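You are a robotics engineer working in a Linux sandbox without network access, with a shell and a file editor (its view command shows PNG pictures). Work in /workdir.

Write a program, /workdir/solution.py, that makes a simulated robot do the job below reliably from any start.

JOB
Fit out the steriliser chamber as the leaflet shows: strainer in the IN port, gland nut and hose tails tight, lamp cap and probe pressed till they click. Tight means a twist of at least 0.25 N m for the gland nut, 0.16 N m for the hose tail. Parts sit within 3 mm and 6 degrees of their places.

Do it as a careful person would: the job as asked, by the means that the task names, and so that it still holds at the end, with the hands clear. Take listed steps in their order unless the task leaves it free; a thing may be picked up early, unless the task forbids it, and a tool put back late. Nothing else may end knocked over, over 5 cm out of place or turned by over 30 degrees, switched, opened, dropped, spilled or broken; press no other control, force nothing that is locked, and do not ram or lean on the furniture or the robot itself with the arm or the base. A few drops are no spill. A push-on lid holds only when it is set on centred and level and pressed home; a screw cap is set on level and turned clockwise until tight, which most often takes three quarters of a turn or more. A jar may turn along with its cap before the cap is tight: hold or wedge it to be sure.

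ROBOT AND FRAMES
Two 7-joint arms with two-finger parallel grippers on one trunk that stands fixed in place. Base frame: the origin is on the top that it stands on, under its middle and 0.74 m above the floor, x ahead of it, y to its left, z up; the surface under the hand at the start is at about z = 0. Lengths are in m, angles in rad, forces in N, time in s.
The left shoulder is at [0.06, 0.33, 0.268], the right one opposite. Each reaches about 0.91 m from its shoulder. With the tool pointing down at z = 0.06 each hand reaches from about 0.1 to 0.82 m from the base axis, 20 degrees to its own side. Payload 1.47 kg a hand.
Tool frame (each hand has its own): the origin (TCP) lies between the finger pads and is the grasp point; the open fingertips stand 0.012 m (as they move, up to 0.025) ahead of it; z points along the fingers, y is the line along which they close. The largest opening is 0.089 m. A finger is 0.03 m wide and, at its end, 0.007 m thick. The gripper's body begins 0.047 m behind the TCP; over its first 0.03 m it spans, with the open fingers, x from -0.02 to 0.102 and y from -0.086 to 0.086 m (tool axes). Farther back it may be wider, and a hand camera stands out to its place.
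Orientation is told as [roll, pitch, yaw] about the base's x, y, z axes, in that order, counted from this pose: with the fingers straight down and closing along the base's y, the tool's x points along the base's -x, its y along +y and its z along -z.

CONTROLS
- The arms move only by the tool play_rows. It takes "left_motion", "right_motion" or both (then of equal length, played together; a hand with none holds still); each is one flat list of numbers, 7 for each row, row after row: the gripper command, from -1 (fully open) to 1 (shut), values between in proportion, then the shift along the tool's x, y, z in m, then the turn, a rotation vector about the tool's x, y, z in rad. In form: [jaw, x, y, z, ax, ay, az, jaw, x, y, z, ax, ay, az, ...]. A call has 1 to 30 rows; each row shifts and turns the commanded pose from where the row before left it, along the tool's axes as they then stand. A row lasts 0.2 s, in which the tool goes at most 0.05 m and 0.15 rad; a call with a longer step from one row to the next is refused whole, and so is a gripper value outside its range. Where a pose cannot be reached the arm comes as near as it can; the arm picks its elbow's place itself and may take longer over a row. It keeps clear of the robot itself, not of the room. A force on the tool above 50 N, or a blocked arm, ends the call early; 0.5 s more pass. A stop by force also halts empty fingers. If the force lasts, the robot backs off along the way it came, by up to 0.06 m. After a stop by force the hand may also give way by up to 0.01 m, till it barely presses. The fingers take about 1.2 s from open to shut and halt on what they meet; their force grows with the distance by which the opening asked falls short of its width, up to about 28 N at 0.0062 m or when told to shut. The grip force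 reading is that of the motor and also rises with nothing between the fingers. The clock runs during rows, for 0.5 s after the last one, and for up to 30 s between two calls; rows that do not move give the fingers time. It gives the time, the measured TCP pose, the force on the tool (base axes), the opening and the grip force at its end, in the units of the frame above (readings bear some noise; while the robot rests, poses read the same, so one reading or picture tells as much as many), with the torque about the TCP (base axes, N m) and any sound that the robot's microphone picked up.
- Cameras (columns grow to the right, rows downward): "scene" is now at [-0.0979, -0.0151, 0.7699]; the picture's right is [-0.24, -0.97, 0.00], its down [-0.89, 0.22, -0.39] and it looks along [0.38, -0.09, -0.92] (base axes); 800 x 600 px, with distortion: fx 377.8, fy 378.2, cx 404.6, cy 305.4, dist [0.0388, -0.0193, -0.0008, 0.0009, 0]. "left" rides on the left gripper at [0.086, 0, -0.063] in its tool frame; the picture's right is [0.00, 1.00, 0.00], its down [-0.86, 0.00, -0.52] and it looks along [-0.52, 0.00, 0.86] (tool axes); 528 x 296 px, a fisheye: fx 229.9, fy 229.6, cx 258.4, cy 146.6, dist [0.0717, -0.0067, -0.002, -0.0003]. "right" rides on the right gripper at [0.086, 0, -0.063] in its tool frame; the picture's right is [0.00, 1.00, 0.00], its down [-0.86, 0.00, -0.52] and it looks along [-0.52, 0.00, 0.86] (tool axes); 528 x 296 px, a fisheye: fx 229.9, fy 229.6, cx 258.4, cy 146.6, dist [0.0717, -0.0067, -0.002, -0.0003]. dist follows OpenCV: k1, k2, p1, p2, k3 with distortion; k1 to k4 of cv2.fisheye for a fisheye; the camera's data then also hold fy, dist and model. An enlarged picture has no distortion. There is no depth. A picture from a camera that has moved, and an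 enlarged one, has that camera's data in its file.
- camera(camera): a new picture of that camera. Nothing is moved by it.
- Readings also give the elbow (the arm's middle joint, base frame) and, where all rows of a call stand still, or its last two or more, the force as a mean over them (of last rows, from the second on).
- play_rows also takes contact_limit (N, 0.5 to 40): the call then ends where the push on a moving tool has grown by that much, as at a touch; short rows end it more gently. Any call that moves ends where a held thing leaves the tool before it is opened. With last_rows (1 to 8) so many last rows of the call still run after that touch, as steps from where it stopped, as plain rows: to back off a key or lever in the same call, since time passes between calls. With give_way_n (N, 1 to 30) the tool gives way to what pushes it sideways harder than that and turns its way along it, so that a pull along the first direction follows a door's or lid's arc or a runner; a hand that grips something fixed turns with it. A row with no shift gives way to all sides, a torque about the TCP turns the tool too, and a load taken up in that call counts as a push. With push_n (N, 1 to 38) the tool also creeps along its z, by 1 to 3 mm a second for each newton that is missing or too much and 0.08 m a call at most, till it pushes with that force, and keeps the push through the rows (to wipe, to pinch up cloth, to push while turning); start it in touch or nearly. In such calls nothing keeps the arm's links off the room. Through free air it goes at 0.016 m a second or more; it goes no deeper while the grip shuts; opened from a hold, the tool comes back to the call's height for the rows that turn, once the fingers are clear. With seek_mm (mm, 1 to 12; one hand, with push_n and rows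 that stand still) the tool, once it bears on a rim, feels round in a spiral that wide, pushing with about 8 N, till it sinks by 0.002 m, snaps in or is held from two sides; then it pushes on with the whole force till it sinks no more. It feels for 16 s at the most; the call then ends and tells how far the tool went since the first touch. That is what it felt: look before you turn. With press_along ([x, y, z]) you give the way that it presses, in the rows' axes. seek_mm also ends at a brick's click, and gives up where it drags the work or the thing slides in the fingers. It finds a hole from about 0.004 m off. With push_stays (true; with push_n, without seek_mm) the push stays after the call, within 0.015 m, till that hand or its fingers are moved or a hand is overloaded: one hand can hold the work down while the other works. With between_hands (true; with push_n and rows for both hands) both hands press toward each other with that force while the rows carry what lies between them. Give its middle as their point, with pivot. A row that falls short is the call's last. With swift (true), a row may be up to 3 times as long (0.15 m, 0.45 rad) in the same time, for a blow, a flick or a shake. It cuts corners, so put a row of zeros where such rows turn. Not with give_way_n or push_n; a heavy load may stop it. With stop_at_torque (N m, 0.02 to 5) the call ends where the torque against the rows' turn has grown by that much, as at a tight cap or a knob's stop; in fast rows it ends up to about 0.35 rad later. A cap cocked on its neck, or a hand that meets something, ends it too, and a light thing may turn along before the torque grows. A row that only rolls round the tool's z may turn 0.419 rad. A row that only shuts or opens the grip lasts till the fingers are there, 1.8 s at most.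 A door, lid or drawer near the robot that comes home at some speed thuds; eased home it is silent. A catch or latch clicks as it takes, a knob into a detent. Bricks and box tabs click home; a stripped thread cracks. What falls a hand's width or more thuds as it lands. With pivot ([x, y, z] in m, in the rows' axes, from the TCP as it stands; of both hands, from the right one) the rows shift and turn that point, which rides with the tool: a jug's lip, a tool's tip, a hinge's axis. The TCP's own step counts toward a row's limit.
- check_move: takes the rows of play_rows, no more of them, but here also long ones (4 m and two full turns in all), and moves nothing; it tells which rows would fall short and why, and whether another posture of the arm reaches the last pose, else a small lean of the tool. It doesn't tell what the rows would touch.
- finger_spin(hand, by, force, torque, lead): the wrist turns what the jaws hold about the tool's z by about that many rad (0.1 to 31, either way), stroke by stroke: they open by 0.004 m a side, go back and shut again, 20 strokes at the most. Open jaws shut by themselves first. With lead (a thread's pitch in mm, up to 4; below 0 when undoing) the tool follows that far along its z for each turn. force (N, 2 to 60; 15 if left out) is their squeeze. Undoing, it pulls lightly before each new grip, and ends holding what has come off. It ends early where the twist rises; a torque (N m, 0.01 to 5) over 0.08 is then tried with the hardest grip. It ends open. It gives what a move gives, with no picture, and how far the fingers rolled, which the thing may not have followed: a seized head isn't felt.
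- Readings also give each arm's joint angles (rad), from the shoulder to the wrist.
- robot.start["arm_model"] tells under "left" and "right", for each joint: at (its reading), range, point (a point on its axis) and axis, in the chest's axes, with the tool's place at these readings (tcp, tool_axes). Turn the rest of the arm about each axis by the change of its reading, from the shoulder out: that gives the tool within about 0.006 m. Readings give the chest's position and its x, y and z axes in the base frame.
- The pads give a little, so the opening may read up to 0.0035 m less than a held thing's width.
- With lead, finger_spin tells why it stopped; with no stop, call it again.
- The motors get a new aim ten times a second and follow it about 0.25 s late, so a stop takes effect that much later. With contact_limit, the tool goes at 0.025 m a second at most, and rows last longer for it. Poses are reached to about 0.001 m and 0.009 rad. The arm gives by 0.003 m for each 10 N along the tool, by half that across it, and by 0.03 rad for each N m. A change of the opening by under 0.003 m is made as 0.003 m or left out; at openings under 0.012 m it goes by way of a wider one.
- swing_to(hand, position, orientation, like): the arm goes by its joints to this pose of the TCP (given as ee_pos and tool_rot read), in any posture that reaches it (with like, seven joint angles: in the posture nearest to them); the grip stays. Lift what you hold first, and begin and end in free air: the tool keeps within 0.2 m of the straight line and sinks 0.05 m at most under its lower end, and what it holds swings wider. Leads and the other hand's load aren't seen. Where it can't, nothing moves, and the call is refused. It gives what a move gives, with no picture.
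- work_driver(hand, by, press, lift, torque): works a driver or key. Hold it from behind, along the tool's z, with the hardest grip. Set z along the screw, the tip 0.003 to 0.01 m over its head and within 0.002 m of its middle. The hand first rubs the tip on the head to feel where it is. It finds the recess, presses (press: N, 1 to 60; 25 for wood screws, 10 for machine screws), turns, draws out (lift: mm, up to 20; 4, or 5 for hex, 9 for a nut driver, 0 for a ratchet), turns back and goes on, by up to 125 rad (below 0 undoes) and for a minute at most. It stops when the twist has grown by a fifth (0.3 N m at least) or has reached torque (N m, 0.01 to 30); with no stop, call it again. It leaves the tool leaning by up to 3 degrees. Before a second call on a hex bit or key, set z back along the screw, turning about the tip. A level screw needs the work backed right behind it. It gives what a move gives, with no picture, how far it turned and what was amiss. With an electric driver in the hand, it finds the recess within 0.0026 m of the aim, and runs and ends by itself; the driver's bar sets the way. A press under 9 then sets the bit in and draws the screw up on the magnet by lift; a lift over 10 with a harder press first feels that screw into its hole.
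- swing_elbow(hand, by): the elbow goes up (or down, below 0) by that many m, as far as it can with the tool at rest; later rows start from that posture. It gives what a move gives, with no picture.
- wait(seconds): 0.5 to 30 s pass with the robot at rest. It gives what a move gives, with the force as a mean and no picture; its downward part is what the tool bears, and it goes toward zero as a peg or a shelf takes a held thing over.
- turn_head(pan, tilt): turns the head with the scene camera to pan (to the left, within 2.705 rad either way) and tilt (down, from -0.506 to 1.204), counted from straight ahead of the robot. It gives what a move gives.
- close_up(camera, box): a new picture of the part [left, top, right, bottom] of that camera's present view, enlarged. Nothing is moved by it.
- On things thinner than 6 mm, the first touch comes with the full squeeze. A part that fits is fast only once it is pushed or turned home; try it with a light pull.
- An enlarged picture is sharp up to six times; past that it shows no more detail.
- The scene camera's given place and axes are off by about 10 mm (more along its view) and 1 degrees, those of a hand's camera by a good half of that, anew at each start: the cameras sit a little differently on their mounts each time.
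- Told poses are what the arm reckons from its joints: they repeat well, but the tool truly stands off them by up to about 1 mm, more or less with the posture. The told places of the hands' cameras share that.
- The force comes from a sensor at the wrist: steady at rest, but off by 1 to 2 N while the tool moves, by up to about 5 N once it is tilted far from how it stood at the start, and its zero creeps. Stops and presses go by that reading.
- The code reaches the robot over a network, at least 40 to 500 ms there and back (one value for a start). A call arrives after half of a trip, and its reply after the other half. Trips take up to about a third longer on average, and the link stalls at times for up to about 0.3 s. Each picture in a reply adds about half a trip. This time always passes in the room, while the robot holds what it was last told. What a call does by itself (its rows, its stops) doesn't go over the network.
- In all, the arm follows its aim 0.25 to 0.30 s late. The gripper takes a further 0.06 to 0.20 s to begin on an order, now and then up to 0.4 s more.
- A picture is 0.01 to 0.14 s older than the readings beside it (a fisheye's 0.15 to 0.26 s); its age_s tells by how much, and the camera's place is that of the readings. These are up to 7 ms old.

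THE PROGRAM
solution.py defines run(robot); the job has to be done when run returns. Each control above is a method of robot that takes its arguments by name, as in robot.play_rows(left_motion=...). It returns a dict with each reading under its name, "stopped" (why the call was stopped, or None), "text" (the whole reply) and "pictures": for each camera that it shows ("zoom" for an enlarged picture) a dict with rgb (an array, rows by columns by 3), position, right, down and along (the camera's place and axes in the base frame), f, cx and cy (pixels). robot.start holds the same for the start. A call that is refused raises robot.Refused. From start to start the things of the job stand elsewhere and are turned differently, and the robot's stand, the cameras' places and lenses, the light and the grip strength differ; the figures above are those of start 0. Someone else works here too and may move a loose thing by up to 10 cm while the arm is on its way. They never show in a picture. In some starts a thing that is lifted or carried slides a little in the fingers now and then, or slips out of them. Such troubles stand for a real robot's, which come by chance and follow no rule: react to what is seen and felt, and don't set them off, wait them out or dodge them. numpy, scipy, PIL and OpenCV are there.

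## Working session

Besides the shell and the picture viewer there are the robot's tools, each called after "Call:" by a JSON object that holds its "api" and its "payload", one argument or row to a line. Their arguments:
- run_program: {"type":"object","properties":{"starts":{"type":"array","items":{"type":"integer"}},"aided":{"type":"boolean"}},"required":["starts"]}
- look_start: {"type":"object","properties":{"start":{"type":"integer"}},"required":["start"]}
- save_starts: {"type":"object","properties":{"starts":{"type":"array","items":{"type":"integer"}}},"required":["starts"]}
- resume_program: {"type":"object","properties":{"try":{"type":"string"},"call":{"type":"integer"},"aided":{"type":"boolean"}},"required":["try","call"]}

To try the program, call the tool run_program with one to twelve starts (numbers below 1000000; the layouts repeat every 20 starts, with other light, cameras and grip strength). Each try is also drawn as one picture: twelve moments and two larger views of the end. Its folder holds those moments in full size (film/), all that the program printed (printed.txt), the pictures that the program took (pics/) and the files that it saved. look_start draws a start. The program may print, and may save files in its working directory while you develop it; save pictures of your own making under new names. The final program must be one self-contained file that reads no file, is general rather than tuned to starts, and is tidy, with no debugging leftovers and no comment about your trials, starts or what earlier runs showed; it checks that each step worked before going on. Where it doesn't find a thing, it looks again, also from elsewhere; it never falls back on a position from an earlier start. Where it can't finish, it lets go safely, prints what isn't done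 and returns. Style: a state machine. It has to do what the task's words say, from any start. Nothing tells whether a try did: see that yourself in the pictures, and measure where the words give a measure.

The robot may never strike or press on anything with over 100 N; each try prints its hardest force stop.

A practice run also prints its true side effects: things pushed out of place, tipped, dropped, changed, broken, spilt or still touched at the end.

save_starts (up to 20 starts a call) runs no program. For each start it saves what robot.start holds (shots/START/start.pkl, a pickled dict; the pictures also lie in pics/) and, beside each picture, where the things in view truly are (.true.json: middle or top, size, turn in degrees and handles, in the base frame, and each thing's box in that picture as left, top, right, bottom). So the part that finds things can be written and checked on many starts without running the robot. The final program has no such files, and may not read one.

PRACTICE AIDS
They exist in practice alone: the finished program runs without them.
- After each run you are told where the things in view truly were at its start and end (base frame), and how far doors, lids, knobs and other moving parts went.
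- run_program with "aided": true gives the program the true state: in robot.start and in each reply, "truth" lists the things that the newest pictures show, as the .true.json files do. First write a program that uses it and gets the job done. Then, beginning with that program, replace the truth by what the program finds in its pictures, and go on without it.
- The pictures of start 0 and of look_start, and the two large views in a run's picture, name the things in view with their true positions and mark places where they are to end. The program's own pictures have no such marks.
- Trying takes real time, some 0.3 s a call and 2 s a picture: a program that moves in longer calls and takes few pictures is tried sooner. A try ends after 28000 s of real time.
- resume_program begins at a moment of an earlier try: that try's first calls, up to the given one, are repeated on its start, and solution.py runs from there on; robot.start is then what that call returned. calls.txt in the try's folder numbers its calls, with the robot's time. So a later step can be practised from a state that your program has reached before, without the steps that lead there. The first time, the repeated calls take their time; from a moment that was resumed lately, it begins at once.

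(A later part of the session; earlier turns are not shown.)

```bash
cd /workdir; cat src/e_vision.py src/i_eyes.py
```

```text
# ---------------------------------------------------------------- pictures

def told_pose(picture):
    axes = np.array([picture["right"], picture["down"], picture["along"]], float).T
    return pose(picture["position"], turn(rotvec_of(axes)))


@dataclass
class Calibration:
    """How a camera sits on its mount, and the tones in which it shows white."""
    correction: np.ndarray = field(default_factory=lambda: np.eye(4))
    white: np.ndarray = field(default_factory=lambda: np.zeros(3))


class View:
    """A picture with its lens and its camera's corrected pose."""

    def __init__(self, picture, told, calibration):
        self.rgb = picture["rgb"]
        self.told, self.calibration = told, calibration
        self.frame = told @ calibration.correction
        self.focal = vec(picture["f"], picture.get("fy", picture["f"]))
        self.centre = vec(picture["cx"], picture["cy"])
        self.model, self.dist = picture.get("model"), picture.get("dist")
        self.size = vec(*self.rgb.shape[1::-1])
        self.blockers = []
        self.filtered = {}

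    @property
    def eye(self):
        return self.frame[:3, 3]

    def behind(self, solids):
        """The same view with more things that may hide others."""
        view = copy.copy(self)
        view.blockers = [*self.blockers, *solids]
        return view

    def lens(self, points):
        """Pixels of points given in the camera's frame."""
        flat = points[..., :2] / np.maximum(points[..., 2:], 1e-3)
        if self.model == "fisheye":
            angle = np.arctan2(length(points[..., :2]), points[..., 2])
            flat = unit(points[..., :2]) * (angle * np.polyval([*self.dist[::-1], 1], angle ** 2))[..., None]
        elif self.model == "radial":
            k1, k2, p1, p2, k3 = self.dist
            x, y = flat[..., 0], flat[..., 1]
            square = np.minimum(x * x + y * y, 2.5)
            scale = np.polyval([k3, k2, k1, 1], square)
            flat = np.stack([x * scale + 2 * p1 * x * y + p2 * (square + 2 * x * x),
                             y * scale + 2 * p2 * x * y + p1 * (square + 2 * y * y)], -1)
        return flat * self.focal + self.centre

    def project(self, points):
        return self.lens((points - self.eye) @ self.frame[:3, :3])

    def shows(self, pixels, border=2):
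        return ((pixels > border) & (pixels < self.size - 1 - border)).all(-1)

    def visible(self, points):
        shown = self.shows(self.project(points))
        shown[shown] = ~hidden(points[shown], self.eye, self.blockers)
        return shown

    def covered(self, solids):
        """1 at the pixels that one of the solids covers, else 0."""
        mask = np.zeros(self.rgb.shape[:2], np.uint8)
        for solid in solids:
            points = (solid.skin(max(solid.half.max() / 5, 0.004)) - self.eye) @ self.frame[:3, :3]
            if solid.opaque and (points[:, 2] > 0.01).any():
                pixels = np.clip(self.lens(points[points[:, 2] > 0.01]), -2e4, 2e4).astype(np.int32)
                cv2.fillConvexPoly(mask, cv2.convexHull(pixels), 1)
        return mask

    def tensor(self):
        """Edge strength, and edge direction as a doubled angle, at each pixel; the noise level is 1."""
        if "tensor" not in self.filtered:
            image = cv2.GaussianBlur(np.log(self.rgb.astype(np.float32) + 60), (0, 0), 1.0)
            across, down = cv2.Sobel(image, -1, 1, 0), cv2.Sobel(image, -1, 0, 1)
            xx, yy, xy = (across * across).sum(2), (down * down).sum(2), (across * down).sum(2)
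            noise = 4 * np.median(xx + yy) + 0.002
            self.filtered["tensor"] = np.dstack([xx + yy, xx - yy, 2 * xy]) / np.float32(noise)
        return self.filtered["tensor"]

    def directions(self, blur):
        """The direction of clear edges, blurred by about so many pixels."""
        blur = 1.3 ** round(math.log(max(blur, 0.5), 1.3))
        if blur not in self.filtered:
            tensor = self.tensor()
            self.filtered[blur] = cv2.GaussianBlur(tensor[..., 1:] / (tensor[..., :1] + 1), (0, 0), blur)
        return self.filtered[blur]

    def tones(self):
        """Red against blue, green against both, and brightness, at each pixel."""
        if "tones" not in self.filtered:
            red, green, blue = cv2.split(np.log(cv2.blur(self.rgb, (3, 3)).astype(np.float32) + 12))
            self.filtered["tones"] = np.dstack([red - blue, green - (red + blue) / 2, (red + green + blue) / 3])
        return self.filtered["tones"]

    def likeness(self, colour):
        """How well each pixel lies within the colour's ranges of tones, from 0 to 1."""
        if colour not in self.filtered:
            low, high = np.transpose(colour) + self.calibration.white
            outside = np.maximum(np.maximum(low - self.tones(), self.tones() - high), 0) / vec(0.045, 0.03, 0.25)
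            self.filtered[colour] = np.exp(-(outside ** 2).sum(2)).astype(np.float32)
        return self.filtered[colour]

    def at(self, image, points):
        """The values of an image of this view where the points appear."""
        return sample(image, self.project(points)[:, None])[:, 0]


def sample(image, pixels):
    pixels = pixels.astype(np.float32)
    rows = pixels.reshape(-1, pixels.shape[-2], 2)
    values = np.concatenate([cv2.remap(image, rows[i:i + 30000], None, cv2.INTER_LINEAR)
                             for i in range(0, len(rows), 30000)])
    return values.reshape(pixels.shape[:-1] + image.shape[2:])


class Outline:
    """The edges of some solids that a view should show when the solids stand at a pose in its camera's frame."""

    def __init__(self, view, solids, relative, spacing):
        self.view = view
        eye = inverse(relative)[:3, 3]
        points, tangents = map(np.vstack, zip(*(solid.edges(eye, spacing) for solid in solids)))
        seen = apply(relative, points)
        pixels = view.lens(seen)
        along = view.lens(seen + 1e-4 * tangents @ relative[:3, :3].T) - pixels
        facing = ~hidden(points, eye, solids)
        keep = facing & view.shows(pixels, 4) & (seen[:, 2] > 0.02)
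        keep[keep] = ~hidden(apply(view.frame, seen[keep]), view.eye, view.blockers)
        self.shown = keep.sum() / max(facing.sum(), 1)
        self.points, self.pixels = points[keep], pixels[keep]
        self.normals = unit(along[keep, ::-1] * vec(1, -1))
        self.doubled = np.c_[self.normals[:, 0] ** 2 - self.normals[:, 1] ** 2, 2 * self.normals.prod(1)]
        self.scale = view.focal[0] / np.abs(relative[2, 3])

    def agreement(self, relatives, blur):
        """How well the picture's edges run along the outline, from -1 to 1, at each of many poses."""
        if len(self.points) < 8:
            return np.zeros(len(relatives))
        values = sample(self.view.directions(blur * self.scale), self.view.lens(apply(relatives, self.points)))
        return (values * self.doubled).sum(-1).mean(-1) * min(self.shown / 0.7, 1)

    def match(self, reach):
        """Finds the picture's edge beside each point of the outline, and how much to trust it."""
        self.targets, self.trust = self.pixels, np.zeros(len(self.points))
        if not len(self.points):
            return
        span = max(reach * self.scale, 1.5)
        offsets = np.linspace(-span, span, 2 * int(2 * span) + 1)
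        tensor = sample(self.view.tensor(), self.pixels[:, None] + self.normals[:, None] * offsets[:, None])
        aligned = (tensor[..., 1:] * self.doubled[:, None]).sum(-1)
        strength = np.sqrt(np.maximum(tensor[..., 0] + aligned, 0) / 2)
        before, here, after = strength[:, :-2], strength[:, 1:-1], strength[:, 2:]
        quality = np.clip(aligned / (tensor[..., 0] + 2), 0, 1)[:, 1:-1] ** 3 * ((here >= before) & (here > after))
        merit = quality * here ** 0.5 * np.exp(-1.5 * (offsets[1:-1] / span) ** 2)
        pick = np.arange(len(merit)), merit.argmax(1)
        bend = np.minimum(before[pick] - 2 * here[pick] + after[pick], -1e-6)
        fine = np.clip((before[pick] - after[pick]) / bend / 2, -0.5, 0.5) * (offsets[1] - offsets[0])
        self.targets = self.pixels + self.normals * (offsets[1:-1][pick[1]] + fine)[:, None]
        self.trust = quality[pick]

    def misfit(self, relative):
        """Distance in m from each point of the outline to the edge that it was matched with."""
        return ((self.view.lens(apply(relative, self.points)) - self.targets) * self.normals).sum(1) / self.scale


def refine(sightings, values, spread, reaches, spacing=0.002, prior=None):
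    """Fits values to the edges in pictures; a sighting is (view, solids, values -> pose in the camera's frame).

    Returns the values and the share of the outline that lies on an edge of the picture."""
    values = np.array(values, float)
    prior = values.copy() if prior is None else prior
    for reach in reaches:
        outlines = [Outline(view, solids, relative(values), spacing) for view, solids, relative in sightings]
        for outline in outlines:
            outline.match(reach)
        trust = np.concatenate([outline.trust for outline in outlines])
        if len(trust) < 8:
            return values, 0.0

        def misfit(trial):
            return np.concatenate([o.misfit(s[2](trial)) for o, s in zip(outlines, sightings)])

        errors = misfit(values)
        slopes = np.array([misfit(values + 0.01 * step) - errors for step in np.diag(spread)]).T / 0.01
        change = np.zeros(len(values))
        for width in reach * vec(0.6, 0.4, 0.3, 0.25, 0.25):
            weight = trust / (1 + ((errors + slopes @ change) / width) ** 2) ** 2 * spacing / 0.01 / 0.0003 ** 2
            change = np.linalg.solve(slopes.T @ (slopes * weight[:, None]) + np.eye(len(values)),
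                                     (prior - values) / spread - slopes.T @ (weight * errors))
        values += change * spread
        errors += slopes @ change
    return values, float(np.mean(trust / (1 + (errors / (0.5 * reaches[-1])) ** 4)))


def nudge(values):
    """A small change of pose from three shifts and a rotation vector."""
    return pose(values[:3], turn(values[3:6]))


def standing(values):
    """The pose of a thing on the table from x, y and its turn."""
    return pose([values[0], values[1], 0], about_z(values[2]))


def spread_over(*halves, step):
    """Shifts on a grid, out to the given distance along each axis."""
    return grid(*[np.arange(-round(half / step), round(half / step) + 1) * step for half in halves])


def sweep(view, solids, frames, shifts, step, spacing=0.003, merit=None):
    """Tries each pose at all the shifts; returns each at the shift where its outline agrees best, the best first."""
    to_camera, results = inverse(view.frame), []
    for frame in frames:
        trials = shifted(frame, shifts)
        scores = Outline(view, solids, to_camera @ frame, spacing).agreement(to_camera @ trials, step / 2)
        if merit:
            scores = scores + merit(trials)
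        results.append((scores.max(), trials[scores.argmax()]))
    return [frame for _, frame in sorted(results, key=lambda result: -result[0])]


# ---------------------------------------------------------------- looking closely

RECOGNISED, CERTAIN = 0.28, 0.45
# How the seal can rest on the sleeve: its middle aside of and above its place, and its lean.
SEAL_RESTS = ((0, 0, 0), (0, 0.003, 0), (0, 0.013, 0), (0.0005, 0.004, 0.22), (0.0015, 0.007, 0.4), (0.003, 0.008, 0.56))


@dataclass
class Sighting:
    score: float
    kind: Kind
    frame: np.ndarray
    close: bool = False

    @property
    def middle(self):
        return self.kind.middle(self.frame)


def axis_points(kind, frame):
    return apply(frame, np.outer([0, kind.height], UP))


def yaw_of(frame):
    return math.atan2(frame[1, 0], frame[0, 0])


def filled(view, kind, frames):
    """The share of the part that has its colour in the picture, at each of the poses."""
    return sample(view.likeness(kind.colour), view.project(apply(frames, kind.core))).mean(-1)


def tinted(view, kind, frame):
    """The share of what nothing hides of the part that has its colour in the picture."""
    points = apply(frame, kind.core)
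    points = points[view.visible(points)]
    return view.at(view.likeness(kind.colour), points).mean() if len(points) else 0.0


def standing_out(view, kind, frame):
    """By how much more the part's colour shows within its outline than just round it."""
    shape = view.covered(placed(kind.solids, frame))
    millimetres = 1000 * length(kind.middle(frame) - view.eye) / view.focal[0] * cv2.distanceTransform(1 - shape, cv2.DIST_L2, 3)
    far = length(kind.middle(frame) - view.eye)
    free = view.covered([solid for solid in view.blockers if length(solid.frame[:3, 3] - view.eye) < far]) == 0
    inside, around = free & (shape > 0), free & (millimetres > 1.2) & (millimetres < 4)
    likeness = view.likeness(kind.colour)
    if inside.sum() <= 0.3 * shape.sum() or not around.any():
        return 0.0
    return likeness[inside].mean() - likeness[around].mean()


def resemblance(view, kind, frame):
    """How well the picture shows such a part at the pose, from 0 to 1, by its outline and, unless it is of glass, its colour."""
    relative = inverse(view.frame) @ frame
    outline = Outline(view, kind.solids, relative, 0.001).agreement(relative[None], 0.0005)[0]
    return float(outline if kind in (SLEEVE, LAMP) else outline * np.clip(standing_out(view, kind, frame) / 0.45, 0, 1))


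def recognise(view, kind, frames, reach):
    """Fits a resting part to the picture, within reach of one of the poses."""
    def merit(trials):
        return 0.4 * filled(view, kind, trials) - unusual(trials[0])

    def unusual(frame):
        return 0.06 * (frame[2, 2] < -0.7)

    def fit(rough):
        middle = kind.middle(rough)

        def moved(values):
            return pose(middle + values[:3], about_z(values[3])) @ shifted(rough, -middle)
        values, _ = refine([(view, kind.solids, lambda v: inverse(view.frame) @ moved(v))], np.zeros(4),
                           vec(0.005, 0.005, 0.0005, 0.15), [0.003, 0.002, 0.001, 0.0007], 0.001)
        return Sighting(resemblance(view, kind, moved(values)) - unusual(rough), kind, moved(values * [1, 1, 0, 1]))
    rough = sweep(view, kind.solids, frames, spread_over(reach, reach, 0, step=0.002), 0.002, 0.002, merit)
    return max(map(fit, rough[:4]), key=lambda sighting: sighting.score)


def white_of(view, chamber):
    """The tones in which a view shows the chamber's plate."""
    points = apply(chamber, spread_over(0.06, 0.105, 0, step=0.005) + vec(-0.0175, 0, 0.009))
    return np.median(view.at(view.tones(), points[view.behind(placed(CHAMBER[1:], chamber)).visible(points)]), 0)


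class Eyes:
    def __init__(self, world, planner):
        self.world, self.planner = world, planner

    def vantage(self, arm, target, yaws, tilts, distance, past=()):
        """A pose from which the arm's camera looks at the target, past the given solids, or None."""
        cameras = np.array([tool_rotation(yaw, tilt) for yaw in yaws for tilt in tilts]) @ CAMERA_MOUNT[:3, :3]
        eyes = target - distance * cameras[:, :, 2]
        clear = ~hidden(np.tile(target, (len(eyes), 1)), eyes, past)
        return self.planner.best(arm, pose(eyes, cameras)[clear] @ inverse(CAMERA_MOUNT), max(arm.opening, arm.width), 0.0)

    def face(self, arm, target, yaws, tilts, distance):
        reach = self.vantage(arm, target, yaws, tilts, distance)
        if not reach:
            raise Unreachable(f"the {arm.hand} hand cannot get to where it should look from")
        self.world.travel(arm, reach.tool, reach.joints)

    def calibrate(self, arm):
        """Finds how the camera sits, from the fingers and the chamber seen from two sides."""
        spread = vec(0.03, 0.03, 0.2, 0.005, 0.005, 0.008, 0.01, 0.01, 0.01)
        prior = np.r_[self.world.chamber[:2, 3], yaw_of(self.world.chamber), np.zeros(6)]
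        values, sightings, side = prior.copy(), [], arm.chain.side
        arm.calibration = Calibration()

        def see(view, solids, relative):
            view.frame = view.told @ nudge(values[3:])
            sightings.append((view, solids, relative))

        for yaws, tilts, distance, opening in ((vec(0, -0.25 * side), (0.4,), 0.28, 0.03),
                                               (side * vec(1.3, 1.6), (0, -0.2), 0.24, 0.01)):
            target, first = vec(*values[:2], 0.05), not sightings
            arm.grip(opening)
            self.face(arm, target, yaws, tilts, distance)
            view, fingers = arm.look(target, 0.13), finger_solids(arm.width)
            close = arm.look(apply(arm.aim, UP[None] * 0.012), 0.04)
            close.blockers = close.blockers[len(fingers):]
            if first:
                shifts = spread_over(0.014, 0.014, 0.024, step=0.002) @ close.frame[:3, :3].T
                found = sweep(close, fingers, [close.tool], shifts, 0.002, 0.002)[0]
                values[3:6] = (close.tool - found)[:3, 3] @ close.frame[:3, :3]
            see(close, fingers, lambda v: inverse(CAMERA_MOUNT @ nudge(v[3:])))
            values, _ = refine(sightings, values, spread, [0.002, 0.001], prior=prior)
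            see(view, CHAMBER, lambda v, told=view.told: inverse(told @ nudge(v[3:])) @ standing(v))
            if first:
                turned = [standing(prior[:3] + UP * yaw) for yaw in np.arange(-0.12, 0.13, 0.03)]
                found = sweep(view, CHAMBER, turned, spread_over(0.052, 0.052, 0, step=0.004), 0.004, 0.005)[0]
                values[:3] = *found[:2, 3], yaw_of(found)
            values, share = refine(sightings, values, spread, [0.005, 0.003, 0.002, 0.001, 0.0008], prior=prior)
        if share < 0.35:
            raise Setback(f"the {arm.hand} camera does not show the chamber as expected")
        view.frame = view.told @ nudge(values[3:])
        arm.chamber = self.world.chamber = standing(values)
        arm.calibration = Calibration(nudge(values[3:]), white_of(view, arm.chamber))
        return share

    def locate(self, arm, part, reach=0.018):
        """Looks closely for a part near where it is thought to rest; notes its pose and tells if it is there."""
        kind, frame = part.kind, part.frame
        view = arm.look(axis_points(kind, frame), kind.radius + reach + 0.005).behind(self.world.things(part))
        lean, bearing = attitude(frame)
        place = vec(*part.middle[:2], kind.lowest(frame))
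        sightings = [recognise(view, kind, kind.rests(place, [lean], bearing + np.arange(-4, 5) * 0.1), reach)]
        if sightings[0].score < CERTAIN and not part.in_block:
            sightings.append(recognise(view, kind, kind.rests(place), reach))
        best = max(sightings, key=lambda sighting: sighting.score)
        if best.score > RECOGNISED:
            part.frame = best.frame
        return best.score > RECOGNISED

    def built(self):
        """The chamber's solids with the parts that are in it, in its own frame."""
        return CHAMBER + [solid for step, part in zip(STEPS, self.world.parts) if part.fitted
                          for solid in placed(part.kind.solids, seat_of(step, np.eye(4)))]

    def chamber_in(self, view, arm):
        """The chamber's pose as this very picture shows it."""
        to_camera = inverse(view.frame)
        shift, _ = refine([(view, self.built(), lambda v: to_camera @ shifted(arm.chamber, v))], np.zeros(3),
                          vec(0.002, 0.002, 0.0007), [0.003, 0.0015, 0.0008], 0.001)
        return shifted(arm.chamber, shift)

    def measure(self, arm, step):
        """With a part held over its place: notes how it lies in the hand, and returns where its way in begins."""
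        kind, entry = arm.part.kind, vec(*step.place, step.entry)[None]
        points = np.vstack([axis_points(kind, arm.aim @ arm.hold), apply(arm.chamber, entry) - UP * 0.02])
        view = arm.look(points, kind.radius + 0.012)
        arm.hold = self.hold_in(view.behind(placed(self.built(), arm.chamber)), arm)
        view = view.behind(placed(kind.solids, view.tool @ arm.hold))
        chamber = self.chamber_in(view, arm)
        mouth = apply(chamber, entry)[0]
        return mouth + self.sleeve_lean(view, chamber) if kind is SEAL else mouth

    @staticmethod
    def hold_in(view, arm):
        """The held part's pose in the tool frame; between the pads it may have slid and tipped."""
        kind, to_camera = arm.part.kind, inverse(view.frame) @ view.tool
        pads, middle = pose(UP * (fingertip(kind.width) - 0.006)), pose(UP * kind.height / 2)
        squash = np.diag([1, arm.width / kind.width + 0.01 if kind is SEAL else 1, 1, 1])

        def moved(values, hold):
            return pads @ nudge(values) @ inverse(pads) @ hold

        def fit(hold):
            def seen(values):
                """The size is left free, as it tells the distance too poorly."""
                return to_camera @ moved(values, hold) @ middle @ np.diag([*[1 + values[6]] * 3, 1]) @ inverse(middle) @ squash
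            values, share = refine([(view, kind.solids, seen)], np.zeros(7), vec(0.001, 0.0003, 0.0012, 0.005, 0.04, 0.005, 0.03),
                                   [0.003, 0.002, 0.0012, 0.0008], 0.001)
            return share, moved(values, hold)
        share, hold = fit(arm.hold)
        if share < 0.45:
            tipped = [view.tool @ moved(np.eye(6)[4] * tip, arm.hold) for tip in np.arange(-8, 9) * 0.04]
            slides = spread_over(0.006, 0, 0.009, step=0.001) @ view.tool[:3, :3].T
            rough = sweep(view, kind.solids, tipped @ squash, slides, 0.001, 0.001,
                          lambda _: -length(slides * [25, 25, 10]))[0] @ inverse(squash)
            slid_share, slid = fit(inverse(view.tool) @ rough)
            if slid_share > 1.3 * share:
                share, hold = slid_share, slid
        D['share'] = share
        return hold

    @staticmethod
    def sleeve_lean(view, chamber):
        """How far the top of the sleeve, which stands loosely in the neck, is off the neck's axis."""
        seat, view = seat_of(STEPS[0], chamber), view.behind(placed(CHAMBER, chamber))
        shift, _ = refine([(view, SLEEVE.solids, lambda v: inverse(view.frame) @ shifted(seat, v))], np.zeros(3),
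                          vec(0.001, 0.001, 0.0002), [0.002, 0.001, 0.0006], 0.0007)
        return shift * [1, 1, 0]

    def inspect_round(self, arm, step):
        """Draws the hand up and inspects the step's part, from other sides too if it is not seen at first."""
        top = seat_of(step, arm.chamber)[:3, 3] + UP * step.kind.height
        if length(arm.aim[:3, 3] - top) < 0.1:
            arm.move(shifted(arm.aim, UP * max(top[2] + 0.055 - arm.aim[2, 3], 0)), step=0.012)
            if (frame := self.inspect(arm, step)) is not None:
                return frame
        for yaws in (vec(-0.4, 0, 0.4), arm.chain.side * vec(1.2, 1.6, 2.0)):
            self.face(arm, top, yaws, (0.2,), 0.24)
            if (frame := self.inspect(arm, step)) is not None:
                return frame
        return None

    def inspect(self, arm, step):
        """The pose of the step's part in the chamber, or None if it is not seen there."""
        kind, seat = step.kind, seat_of(step, arm.chamber)
        view = arm.look(apply(seat, UP[None] * max(kind.height - 0.015, 0)), kind.radius + 0.03)
        chamber = self.chamber_in(view.behind(placed(kind.solids, seat)), arm)
        view, seat = view.behind(placed(self.built(), chamber)), seat_of(step, chamber)
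        if kind is SEAL:
            frames = [shifted(seat, UP * 0.004) @ pose(np.zeros(3), about_z(bearing)) @ pose([aside, 0, above], about_y(lean))
                      @ pose(UP * -0.004) for aside, above, lean in SEAL_RESTS for bearing in (SPINS if lean else [0])]
            shifts, spread = spread_over(0.001, 0.001, 0.001, step=0.001), vec(0.001, 0.001, 0.002, 0.1, 0.1, 0.001)
        else:
            aside = vec(0, -0.0012, 0.0012)
            frames, shifts = [seat], grid(aside, aside, np.arange(-0.002, step.entry - step.home + 0.004, 0.001)[:30])
            spread = vec(0.0005, 0.0005, 0.002, 0.01, 0.01, 0.001)
        rough = sweep(view, kind.solids, frames, shifts, 0.0015, 0.001)[0]
        values, share = refine([(view, kind.solids, lambda v: inverse(view.frame) @ rough @ nudge(v))], np.zeros(6), spread,
                               [0.002, 0.0012, 0.0008], 0.001)
        frame = rough @ nudge(values)
        D['share'] = share; D['tint'] = tinted(view, kind, frame)
        return frame if share + (0.1 if kind in (SLEEVE, LAMP) else 0.3 * tinted(view, kind, frame)) > 0.4 else None
```

```bash
cd /workdir; cat src/k_hands.py
```

```text
# ---------------------------------------------------------------- what the hands do

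STILL = [np.zeros(6)] * 2
STROKE = 2.85       # the most that a part is turned with one grip


def feel_to(arm, goal, limit=4.0, step=0.0015):
    """Goes slowly to the goal; tells whether it touched something on the way."""
    stopped = arm.glide(goal, step=step, contact_limit=limit)
    if stopped and "left the tool" in stopped:
        raise Setback(f"the {arm.hand} hand lost what it held")
    return bool(stopped)


def lower(arm, depth, limit=4.0, step=0.0015):
    return depth > 0 and feel_to(arm, shifted(arm.aim, -UP * depth), limit, step)


def rise(arm, height):
    arm.move(shifted(arm.aim, UP * height))


def reach_for(arm, tool, kind):
    """Goes slowly to a pose at a part; a touch at the very end is the surface that the part rests on."""
    if feel_to(arm, tool, step=0.003):
        if not same_pose(arm.aim, tool, 0.002, 0.1):
            raise Setback(f"the fingers met something on the way to the {kind.name}")
        rise(arm, 0.001)


def close_on(arm, kind, span):
    arm.grip(span - kind.squeeze)
    if kind is not SEAL and abs(arm.width - span) > 0.0035:
        raise Setback(f"the fingers did not close on the {kind.name}")


def foot_of(arm):
    """The height of the held part's foot."""
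    return (arm.tool @ arm.hold)[2, 3]


def upright_at(arm, foot):
    """The aim that stands the held part upright with its foot at the point."""
    held = arm.aim @ arm.hold
    return pose(foot, frame_along(held[:3, 2]).T @ held[:3, :3]) @ inverse(arm.hold)


def seek(arm):
    """Lets the arm feel round for the hole that the held part bears beside."""
    arm.play(STILL, push_n=8, seek_mm=4, press_along=(-UP @ arm.aim[:3, :3]).tolist())
    arm.aim = arm.tool


def tighten(arm, idle, torque):
    """Turns the gripped part on by small steps; tells whether its twist reached the torque and stayed there."""
    for steps in range(16):
        arm.glide(arm.aim @ pose(np.zeros(3), about_z(0.03)))
        if arm.twist - idle >= torque:
            arm.rig.settle()
            if arm.twist - idle >= 0.85 * torque:
                return True
        if steps > 6 and arm.twist - idle < 0.07:
            break
    return False


class Hands:
    def __init__(self, world, planner, eyes):
        self.world, self.planner, self.eyes = world, planner, eyes

    def approach(self, part, plan):
        """Goes to the part and looks at it and its neighbours; tells whether the planned grip still suits."""
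        arm, expected = plan.arm, part.frame
        self.world.park(self.world.rig.other(arm))
        arm.grip(plan.opening)
        self.world.travel(arm, plan.take.above, plan.take.joints)
        if not self.eyes.locate(arm, part):
            raise Setback(f"the {part.kind.name} is not where it was")
        for other in self.world.parts:
            loose = other is not part and not other.fitted and other.frame is not None and not other.in_block
            if loose and length(other.middle - part.middle) < 0.08:
                self.eyes.locate(arm, other, 0.01)
        planned = plan.take.tool
        tool = part.frame @ inverse(expected) @ planned
        for trial, distance, angle in ((tool, 0.025, 0.3), (planned, 0.0015, 0.08)):
            reach = same_pose(tool, planned, distance, angle) and self.planner.best(
                arm, trial[None], plan.opening, self.planner.lift_for(part), part)
            if reach and reach.cost < plan.take.cost + 0.8:
                plan.take = reach
                return True
        return False

    def take(self, part, plan):
        arm, kind, reach = plan.arm, part.kind, plan.take
        arm.move(reach.above)
        reach_for(arm, reach.tool, kind)
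        if kind is SEAL:
            arm.grip(kind.width + 0.008)
            if lower(arm, 0.006, 2.5, 0.0007):
                rise(arm, 0.0012)
        close_on(arm, kind, kind.span(plan.grasp))
        arm.part, arm.hold = part, inverse(plan.grasp)
        arm.move(reach.above, step=0.012)
        self.make_sure(arm)

    def shove(self, part, plan):
        arm, reach = plan.arm, plan.take
        arm.move(reach.above)
        reach_for(arm, reach.tool, part.kind)
        begin = arm.aim
        feel_to(arm, shifted(begin, plan.shove), 6, 0.003)
        frame = shifted(part.frame, (arm.aim - begin)[:3, 3])
        part.frame = part.kind.settled(frame, self.world.floor(part.kind.middle(frame)))
        feel_to(arm, begin, 6, 0.005)
        arm.move(reach.above, step=0.012)

    @staticmethod
    def make_sure(arm):
        if not arm.holding:
            raise Setback(f"the {arm.part.kind.name} is not in the hand")

    def carry(self, arm, reach):
        self.world.travel(arm, reach.above, reach.joints)
        self.make_sure(arm)

    @staticmethod
    def let_go(arm):
        part, arm.part = arm.part, None
        part.frame = arm.tool @ arm.hold
        arm.grip(part.kind.span(inverse(arm.hold)) + 0.008)

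    def set_down(self, arm, reach):
        """Lowers the held part from above the reach until it bears, and leaves it there."""
        part = arm.part
        near = shifted(reach.tool, 0.2 * (reach.above - reach.tool)[:3, 3])
        if feel_to(arm, near, step=0.003) and part.kind.hole:
            seek(arm)
        feel_to(arm, shifted(reach.tool, UP * -0.004), 2.5)
        self.let_go(arm)
        part.frame = part.kind.settled(part.frame, max(part.kind.lowest(reach.tool @ arm.hold), 0))
        part.moves += 1
        arm.move(reach.above)

    def put_back(self, arm, plan):
        """Returns the held part to where it was taken from, or else to an open place, or else to whatever is below."""
        part = arm.part
        frames = [shifted(part.frame, (spot - part.middle) * [1, 1, 0]) for spot in self.planner.free_spots(part, 3)]
        reaches = [plan.take]
        if frames and not part.in_block:
            reaches.append(self.planner.best(arm, np.array(frames) @ plan.grasp, plan.opening, 0.05, part))
        for reach in filter(None, reaches):
            try:
                self.carry(arm, reach)
            except Unreachable:
                continue
            self.set_down(arm, reach)
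            return
        lower(arm, part.kind.lowest(arm.aim @ arm.hold), step=0.003)

    def line_up(self, arm, step):
        """Brings the held part upright to just over its way in; returns where that begins."""
        for _ in range(3):
            mouth = self.eyes.measure(arm, step)
            goal = upright_at(arm, mouth + UP * 0.014)
            if same_pose(goal, arm.aim, 0.003, 0.02):
                break
            arm.move(goal)
        arm.move(upright_at(arm, mouth + UP * 0.004))
        return mouth

    def insert(self, arm, step, deep):
        """Lowers the held part into its place until its foot is that deep or it bears; returns the place."""
        for _ in range(3):
            mouth = self.line_up(arm, step)
            over, inside = arm.aim, step.inside + mouth[2] - step.entry
            if step.kind is SEAL:
                lower(arm, foot_of(arm) - mouth[2] + 0.0005, 2.5, 0.0007)
                return mouth
            for _ in range(2):
                if lower(arm, foot_of(arm) - max(inside - 0.004, deep)) and foot_of(arm) > inside:
                    seek(arm)
                else:
                    break
            if foot_of(arm) < inside and length(((arm.tool @ arm.hold)[:3, 3] - mouth)[:2]) < 0.007:
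                if not step.torque and not step.press:
                    if lower(arm, foot_of(arm) - deep - 0.006, 4, 0.003):
                        lower(arm, foot_of(arm) - deep - 0.006, 8)
                    lower(arm, foot_of(arm) - deep, 3)
                elif step.press:
                    lower(arm, foot_of(arm) - deep, 5)
                return mouth
            arm.move(shifted(over, UP * 0.01), step=0.006)
            self.make_sure(arm)
        raise Setback(f"the {step.kind.name} does not go in")

    def window(self, arm, part, tool):
        """How far the tool can roll back and forth from this pose without touching anything."""
        rolls = np.arange(-60, 61) * 0.1
        joints = arm.chain.solve(tool, arm.joints)[0] + np.outer(rolls, np.eye(7)[6])
        other = self.world.rig.other(arm)
        solids = self.world.things(part) + self.world.arm_solids(other, other.joints)
        tools = tool @ pose(np.zeros(3), about_z(rolls))
        tips, rest, links = self.world.clearance(arm, tools, joints, part.kind.width + 0.008, solids)
        free = (tips > 0) & (rest > 0.002) & (links > -0.005)
        free &= (joints[:, 6] > arm.chain.low[6] + 0.15) & (joints[:, 6] < arm.chain.high[6] - 0.15)
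        free[60] = True
        runs = ndimage.label(free)[0]
        return rolls[runs == runs[60]][[0, -1]]

    def grip_in_place(self, arm, part):
        """Brings the open fingers round a part that stands in the chamber."""
        grasp, opening = grasp_frame(part.kind, part.frame, 0, None), part.kind.width + 0.008
        reach_for(arm, self.hover(arm, part, grips_on(part.frame[None], grasp), opening, 0.04), part.kind)

    def screw(self, arm, step, part, place):
        """Turns a part that sits on its thread clockwise, stroke by stroke, until it is tight."""
        kind, lead = step.kind, step.pitch / (2 * np.pi)
        grasp = grasp_frame(kind, np.eye(4), 0, None)
        first_foot = foot_of(arm) if arm.part else part.frame[2, 3]
        yaw = yaw_of(arm.aim) + np.pi

        def tool_at(roll, foot):
            return pose([*place[:2], max(foot, step.home)], about_z(yaw - roll)) @ grasp
        low, high = self.window(arm, part, tool_at(0, step.home))
        if high - low < 0.5:
            raise Unreachable(f"the {arm.hand} hand has no room to turn the {kind.name}")
        roll, turned = 0.0, 0.0
        if arm.part:
            roll = turned = min(high, 1.5)
            axis = pose(place - UP * lead * roll, about_z(-roll)) @ pose(-place)
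            if arm.glide(axis @ arm.aim, angle=0.1, stop_at_torque=0.12):
                roll = turned = wrap(yaw - yaw_of(arm.aim) - np.pi)
            self.let_go(arm)
        low = max(low, min(high, roll + 1.5) - STROKE)
        high = min(high, low + STROKE)
        stiff = False
        for _ in range(int(40 / (high - low))):
            arm.move(tool_at(low, first_foot - lead * turned), angle=0.35)
            idle = arm.twist
            close_on(arm, kind, kind.width)
            if stiff:
                tight = tighten(arm, idle, step.torque)
                stiff = arm.twist - idle > 0.12
            else:
                goal = tool_at(high, first_foot - lead * (turned + high - low))
                tight, stiff = False, bool(arm.glide(goal, angle=0.1, stop_at_torque=0.12))
            turned += wrap(yaw - low - STROKE / 2 - yaw_of(arm.aim) - np.pi) + STROKE / 2
            D['turned'] = turned, arm.twist - idle, low, high
            arm.grip(kind.width + 0.008)
            if tight:
                return
        raise Setback(f"the {kind.name} does not get tight")

    def hover(self, arm, part, tools, opening, height):
        """Brings the fingers to that height over the handiest of the poses, which it returns."""
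        reach = self.planner.best(arm, tools, opening, height + 0.01, part)
        if not reach:
            raise Unreachable(f"the {arm.hand} hand cannot get at the {part.kind.name}")
        arm.grip(opening)
        self.world.travel(arm, reach.above, reach.joints)
        rise(arm, -0.01)
        return reach.tool

    def over_top(self, arm, step, part):
        """Brings the shut fingertips just over a part in the chamber; returns the tool's height with the part at home."""
        home = seat_of(step, arm.chamber)[:3, 3] + UP * (step.kind.height + fingertip(0))
        self.hover(arm, part, pose(home + UP * 0.001, [tool_rotation(yaw) for yaw in SPINS]), 0.0,
                   max(part.frame[2, 3] - step.home, 0) + 0.005)
        return home[2]

    def nudge_down(self, arm, step, part):
        """Pushes lightly on a part that has not slid all the way in."""
        home, over = self.over_top(arm, step, part), arm.aim
        if lower(arm, arm.aim[2, 3] - home, 4, 0.001):
            lower(arm, arm.aim[2, 3] - home, 8, 0.001)
        D['pressed'] = arm.tool[2, 3] - home, 0
        arm.move(shifted(over, UP * 0.01))

    def click_home(self, arm, step, part):
        """Presses the part down, harder and harder; tells whether it clicked, or else bears the hardest push at its depth.

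        The arm bends aside under the load, which would jam the part, so the aim follows any push from the side."""
        rig = self.world.rig
        home, over, idle, clicks = self.over_top(arm, step, part), arm.aim, arm.force, rig.clicks
        lower(arm, arm.aim[2, 3] - home, 5, 0.001)
        for _ in range(26):
            load = arm.force - idle
            if rig.clicks > clicks or load[2] > 45.5 or arm.tool[2, 3] < home - 0.003:
                break
            if arm.glide(shifted(arm.aim, vec(*0.0002 * load[:2], -np.clip(0.0003 * (48 - load[2]), 0.001, 0.0025)))):
                break
        done = rig.clicks > clicks or abs(arm.tool[2, 3] - home) < 0.0005
        D['pressed'] = arm.tool[2, 3] - home, rig.clicks - clicks
        arm.move(shifted(over, UP * 0.01), step=0.012)
        return done

    def ease_on(self, arm, step, part):
        """Strokes the high side of a tipped seal outward over the sleeve's rim, then pushes it down beside the sleeve."""
        lean, bearing = attitude(part.frame)
        low_side, rim = vec(math.cos(bearing), math.sin(bearing), 0), apply(arm.chamber, UP[None] * step.entry)[0]
        yaws = bearing + np.pi / 2 + np.add.outer([0, np.pi], [0, -0.3, 0.3]).ravel() if lean > 0.1 else SPINS
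        top = part.middle[2] + 0.0165 * math.sin(lean) + 0.004 - rim[2]
        tools = pose(rim + UP * (fingertip(0) + 0.001), [tool_rotation(yaw) for yaw in yaws])
        over_rim = self.hover(arm, part, tools, 0.0, max(top, 0) + 0.003)
        if part.middle[2] > rim[2] - 0.004:
            arm.move(shifted(arm.aim, -0.003 * low_side * (lean > 0.1)))
            for _ in range(2):
                if not feel_to(arm, shifted(over_rim, -0.009 * low_side * (lean > 0.1)), 6, 0.001):
                    break
            rise(arm, 0.008)
        opening = SLEEVE.width + 0.003
        arm.grip(opening)
        arm.move(shifted(over_rim, UP * (0.008 + fingertip(opening) - fingertip(0))))
        lower(arm, arm.aim[2, 3] - fingertip(opening) - step.home - SEAL.height + 0.001, 5, 0.001)
        D['pressed'] = arm.tool[2, 3] - fingertip(opening) - step.home - SEAL.height, 0
        rise(arm, 0.02)
```

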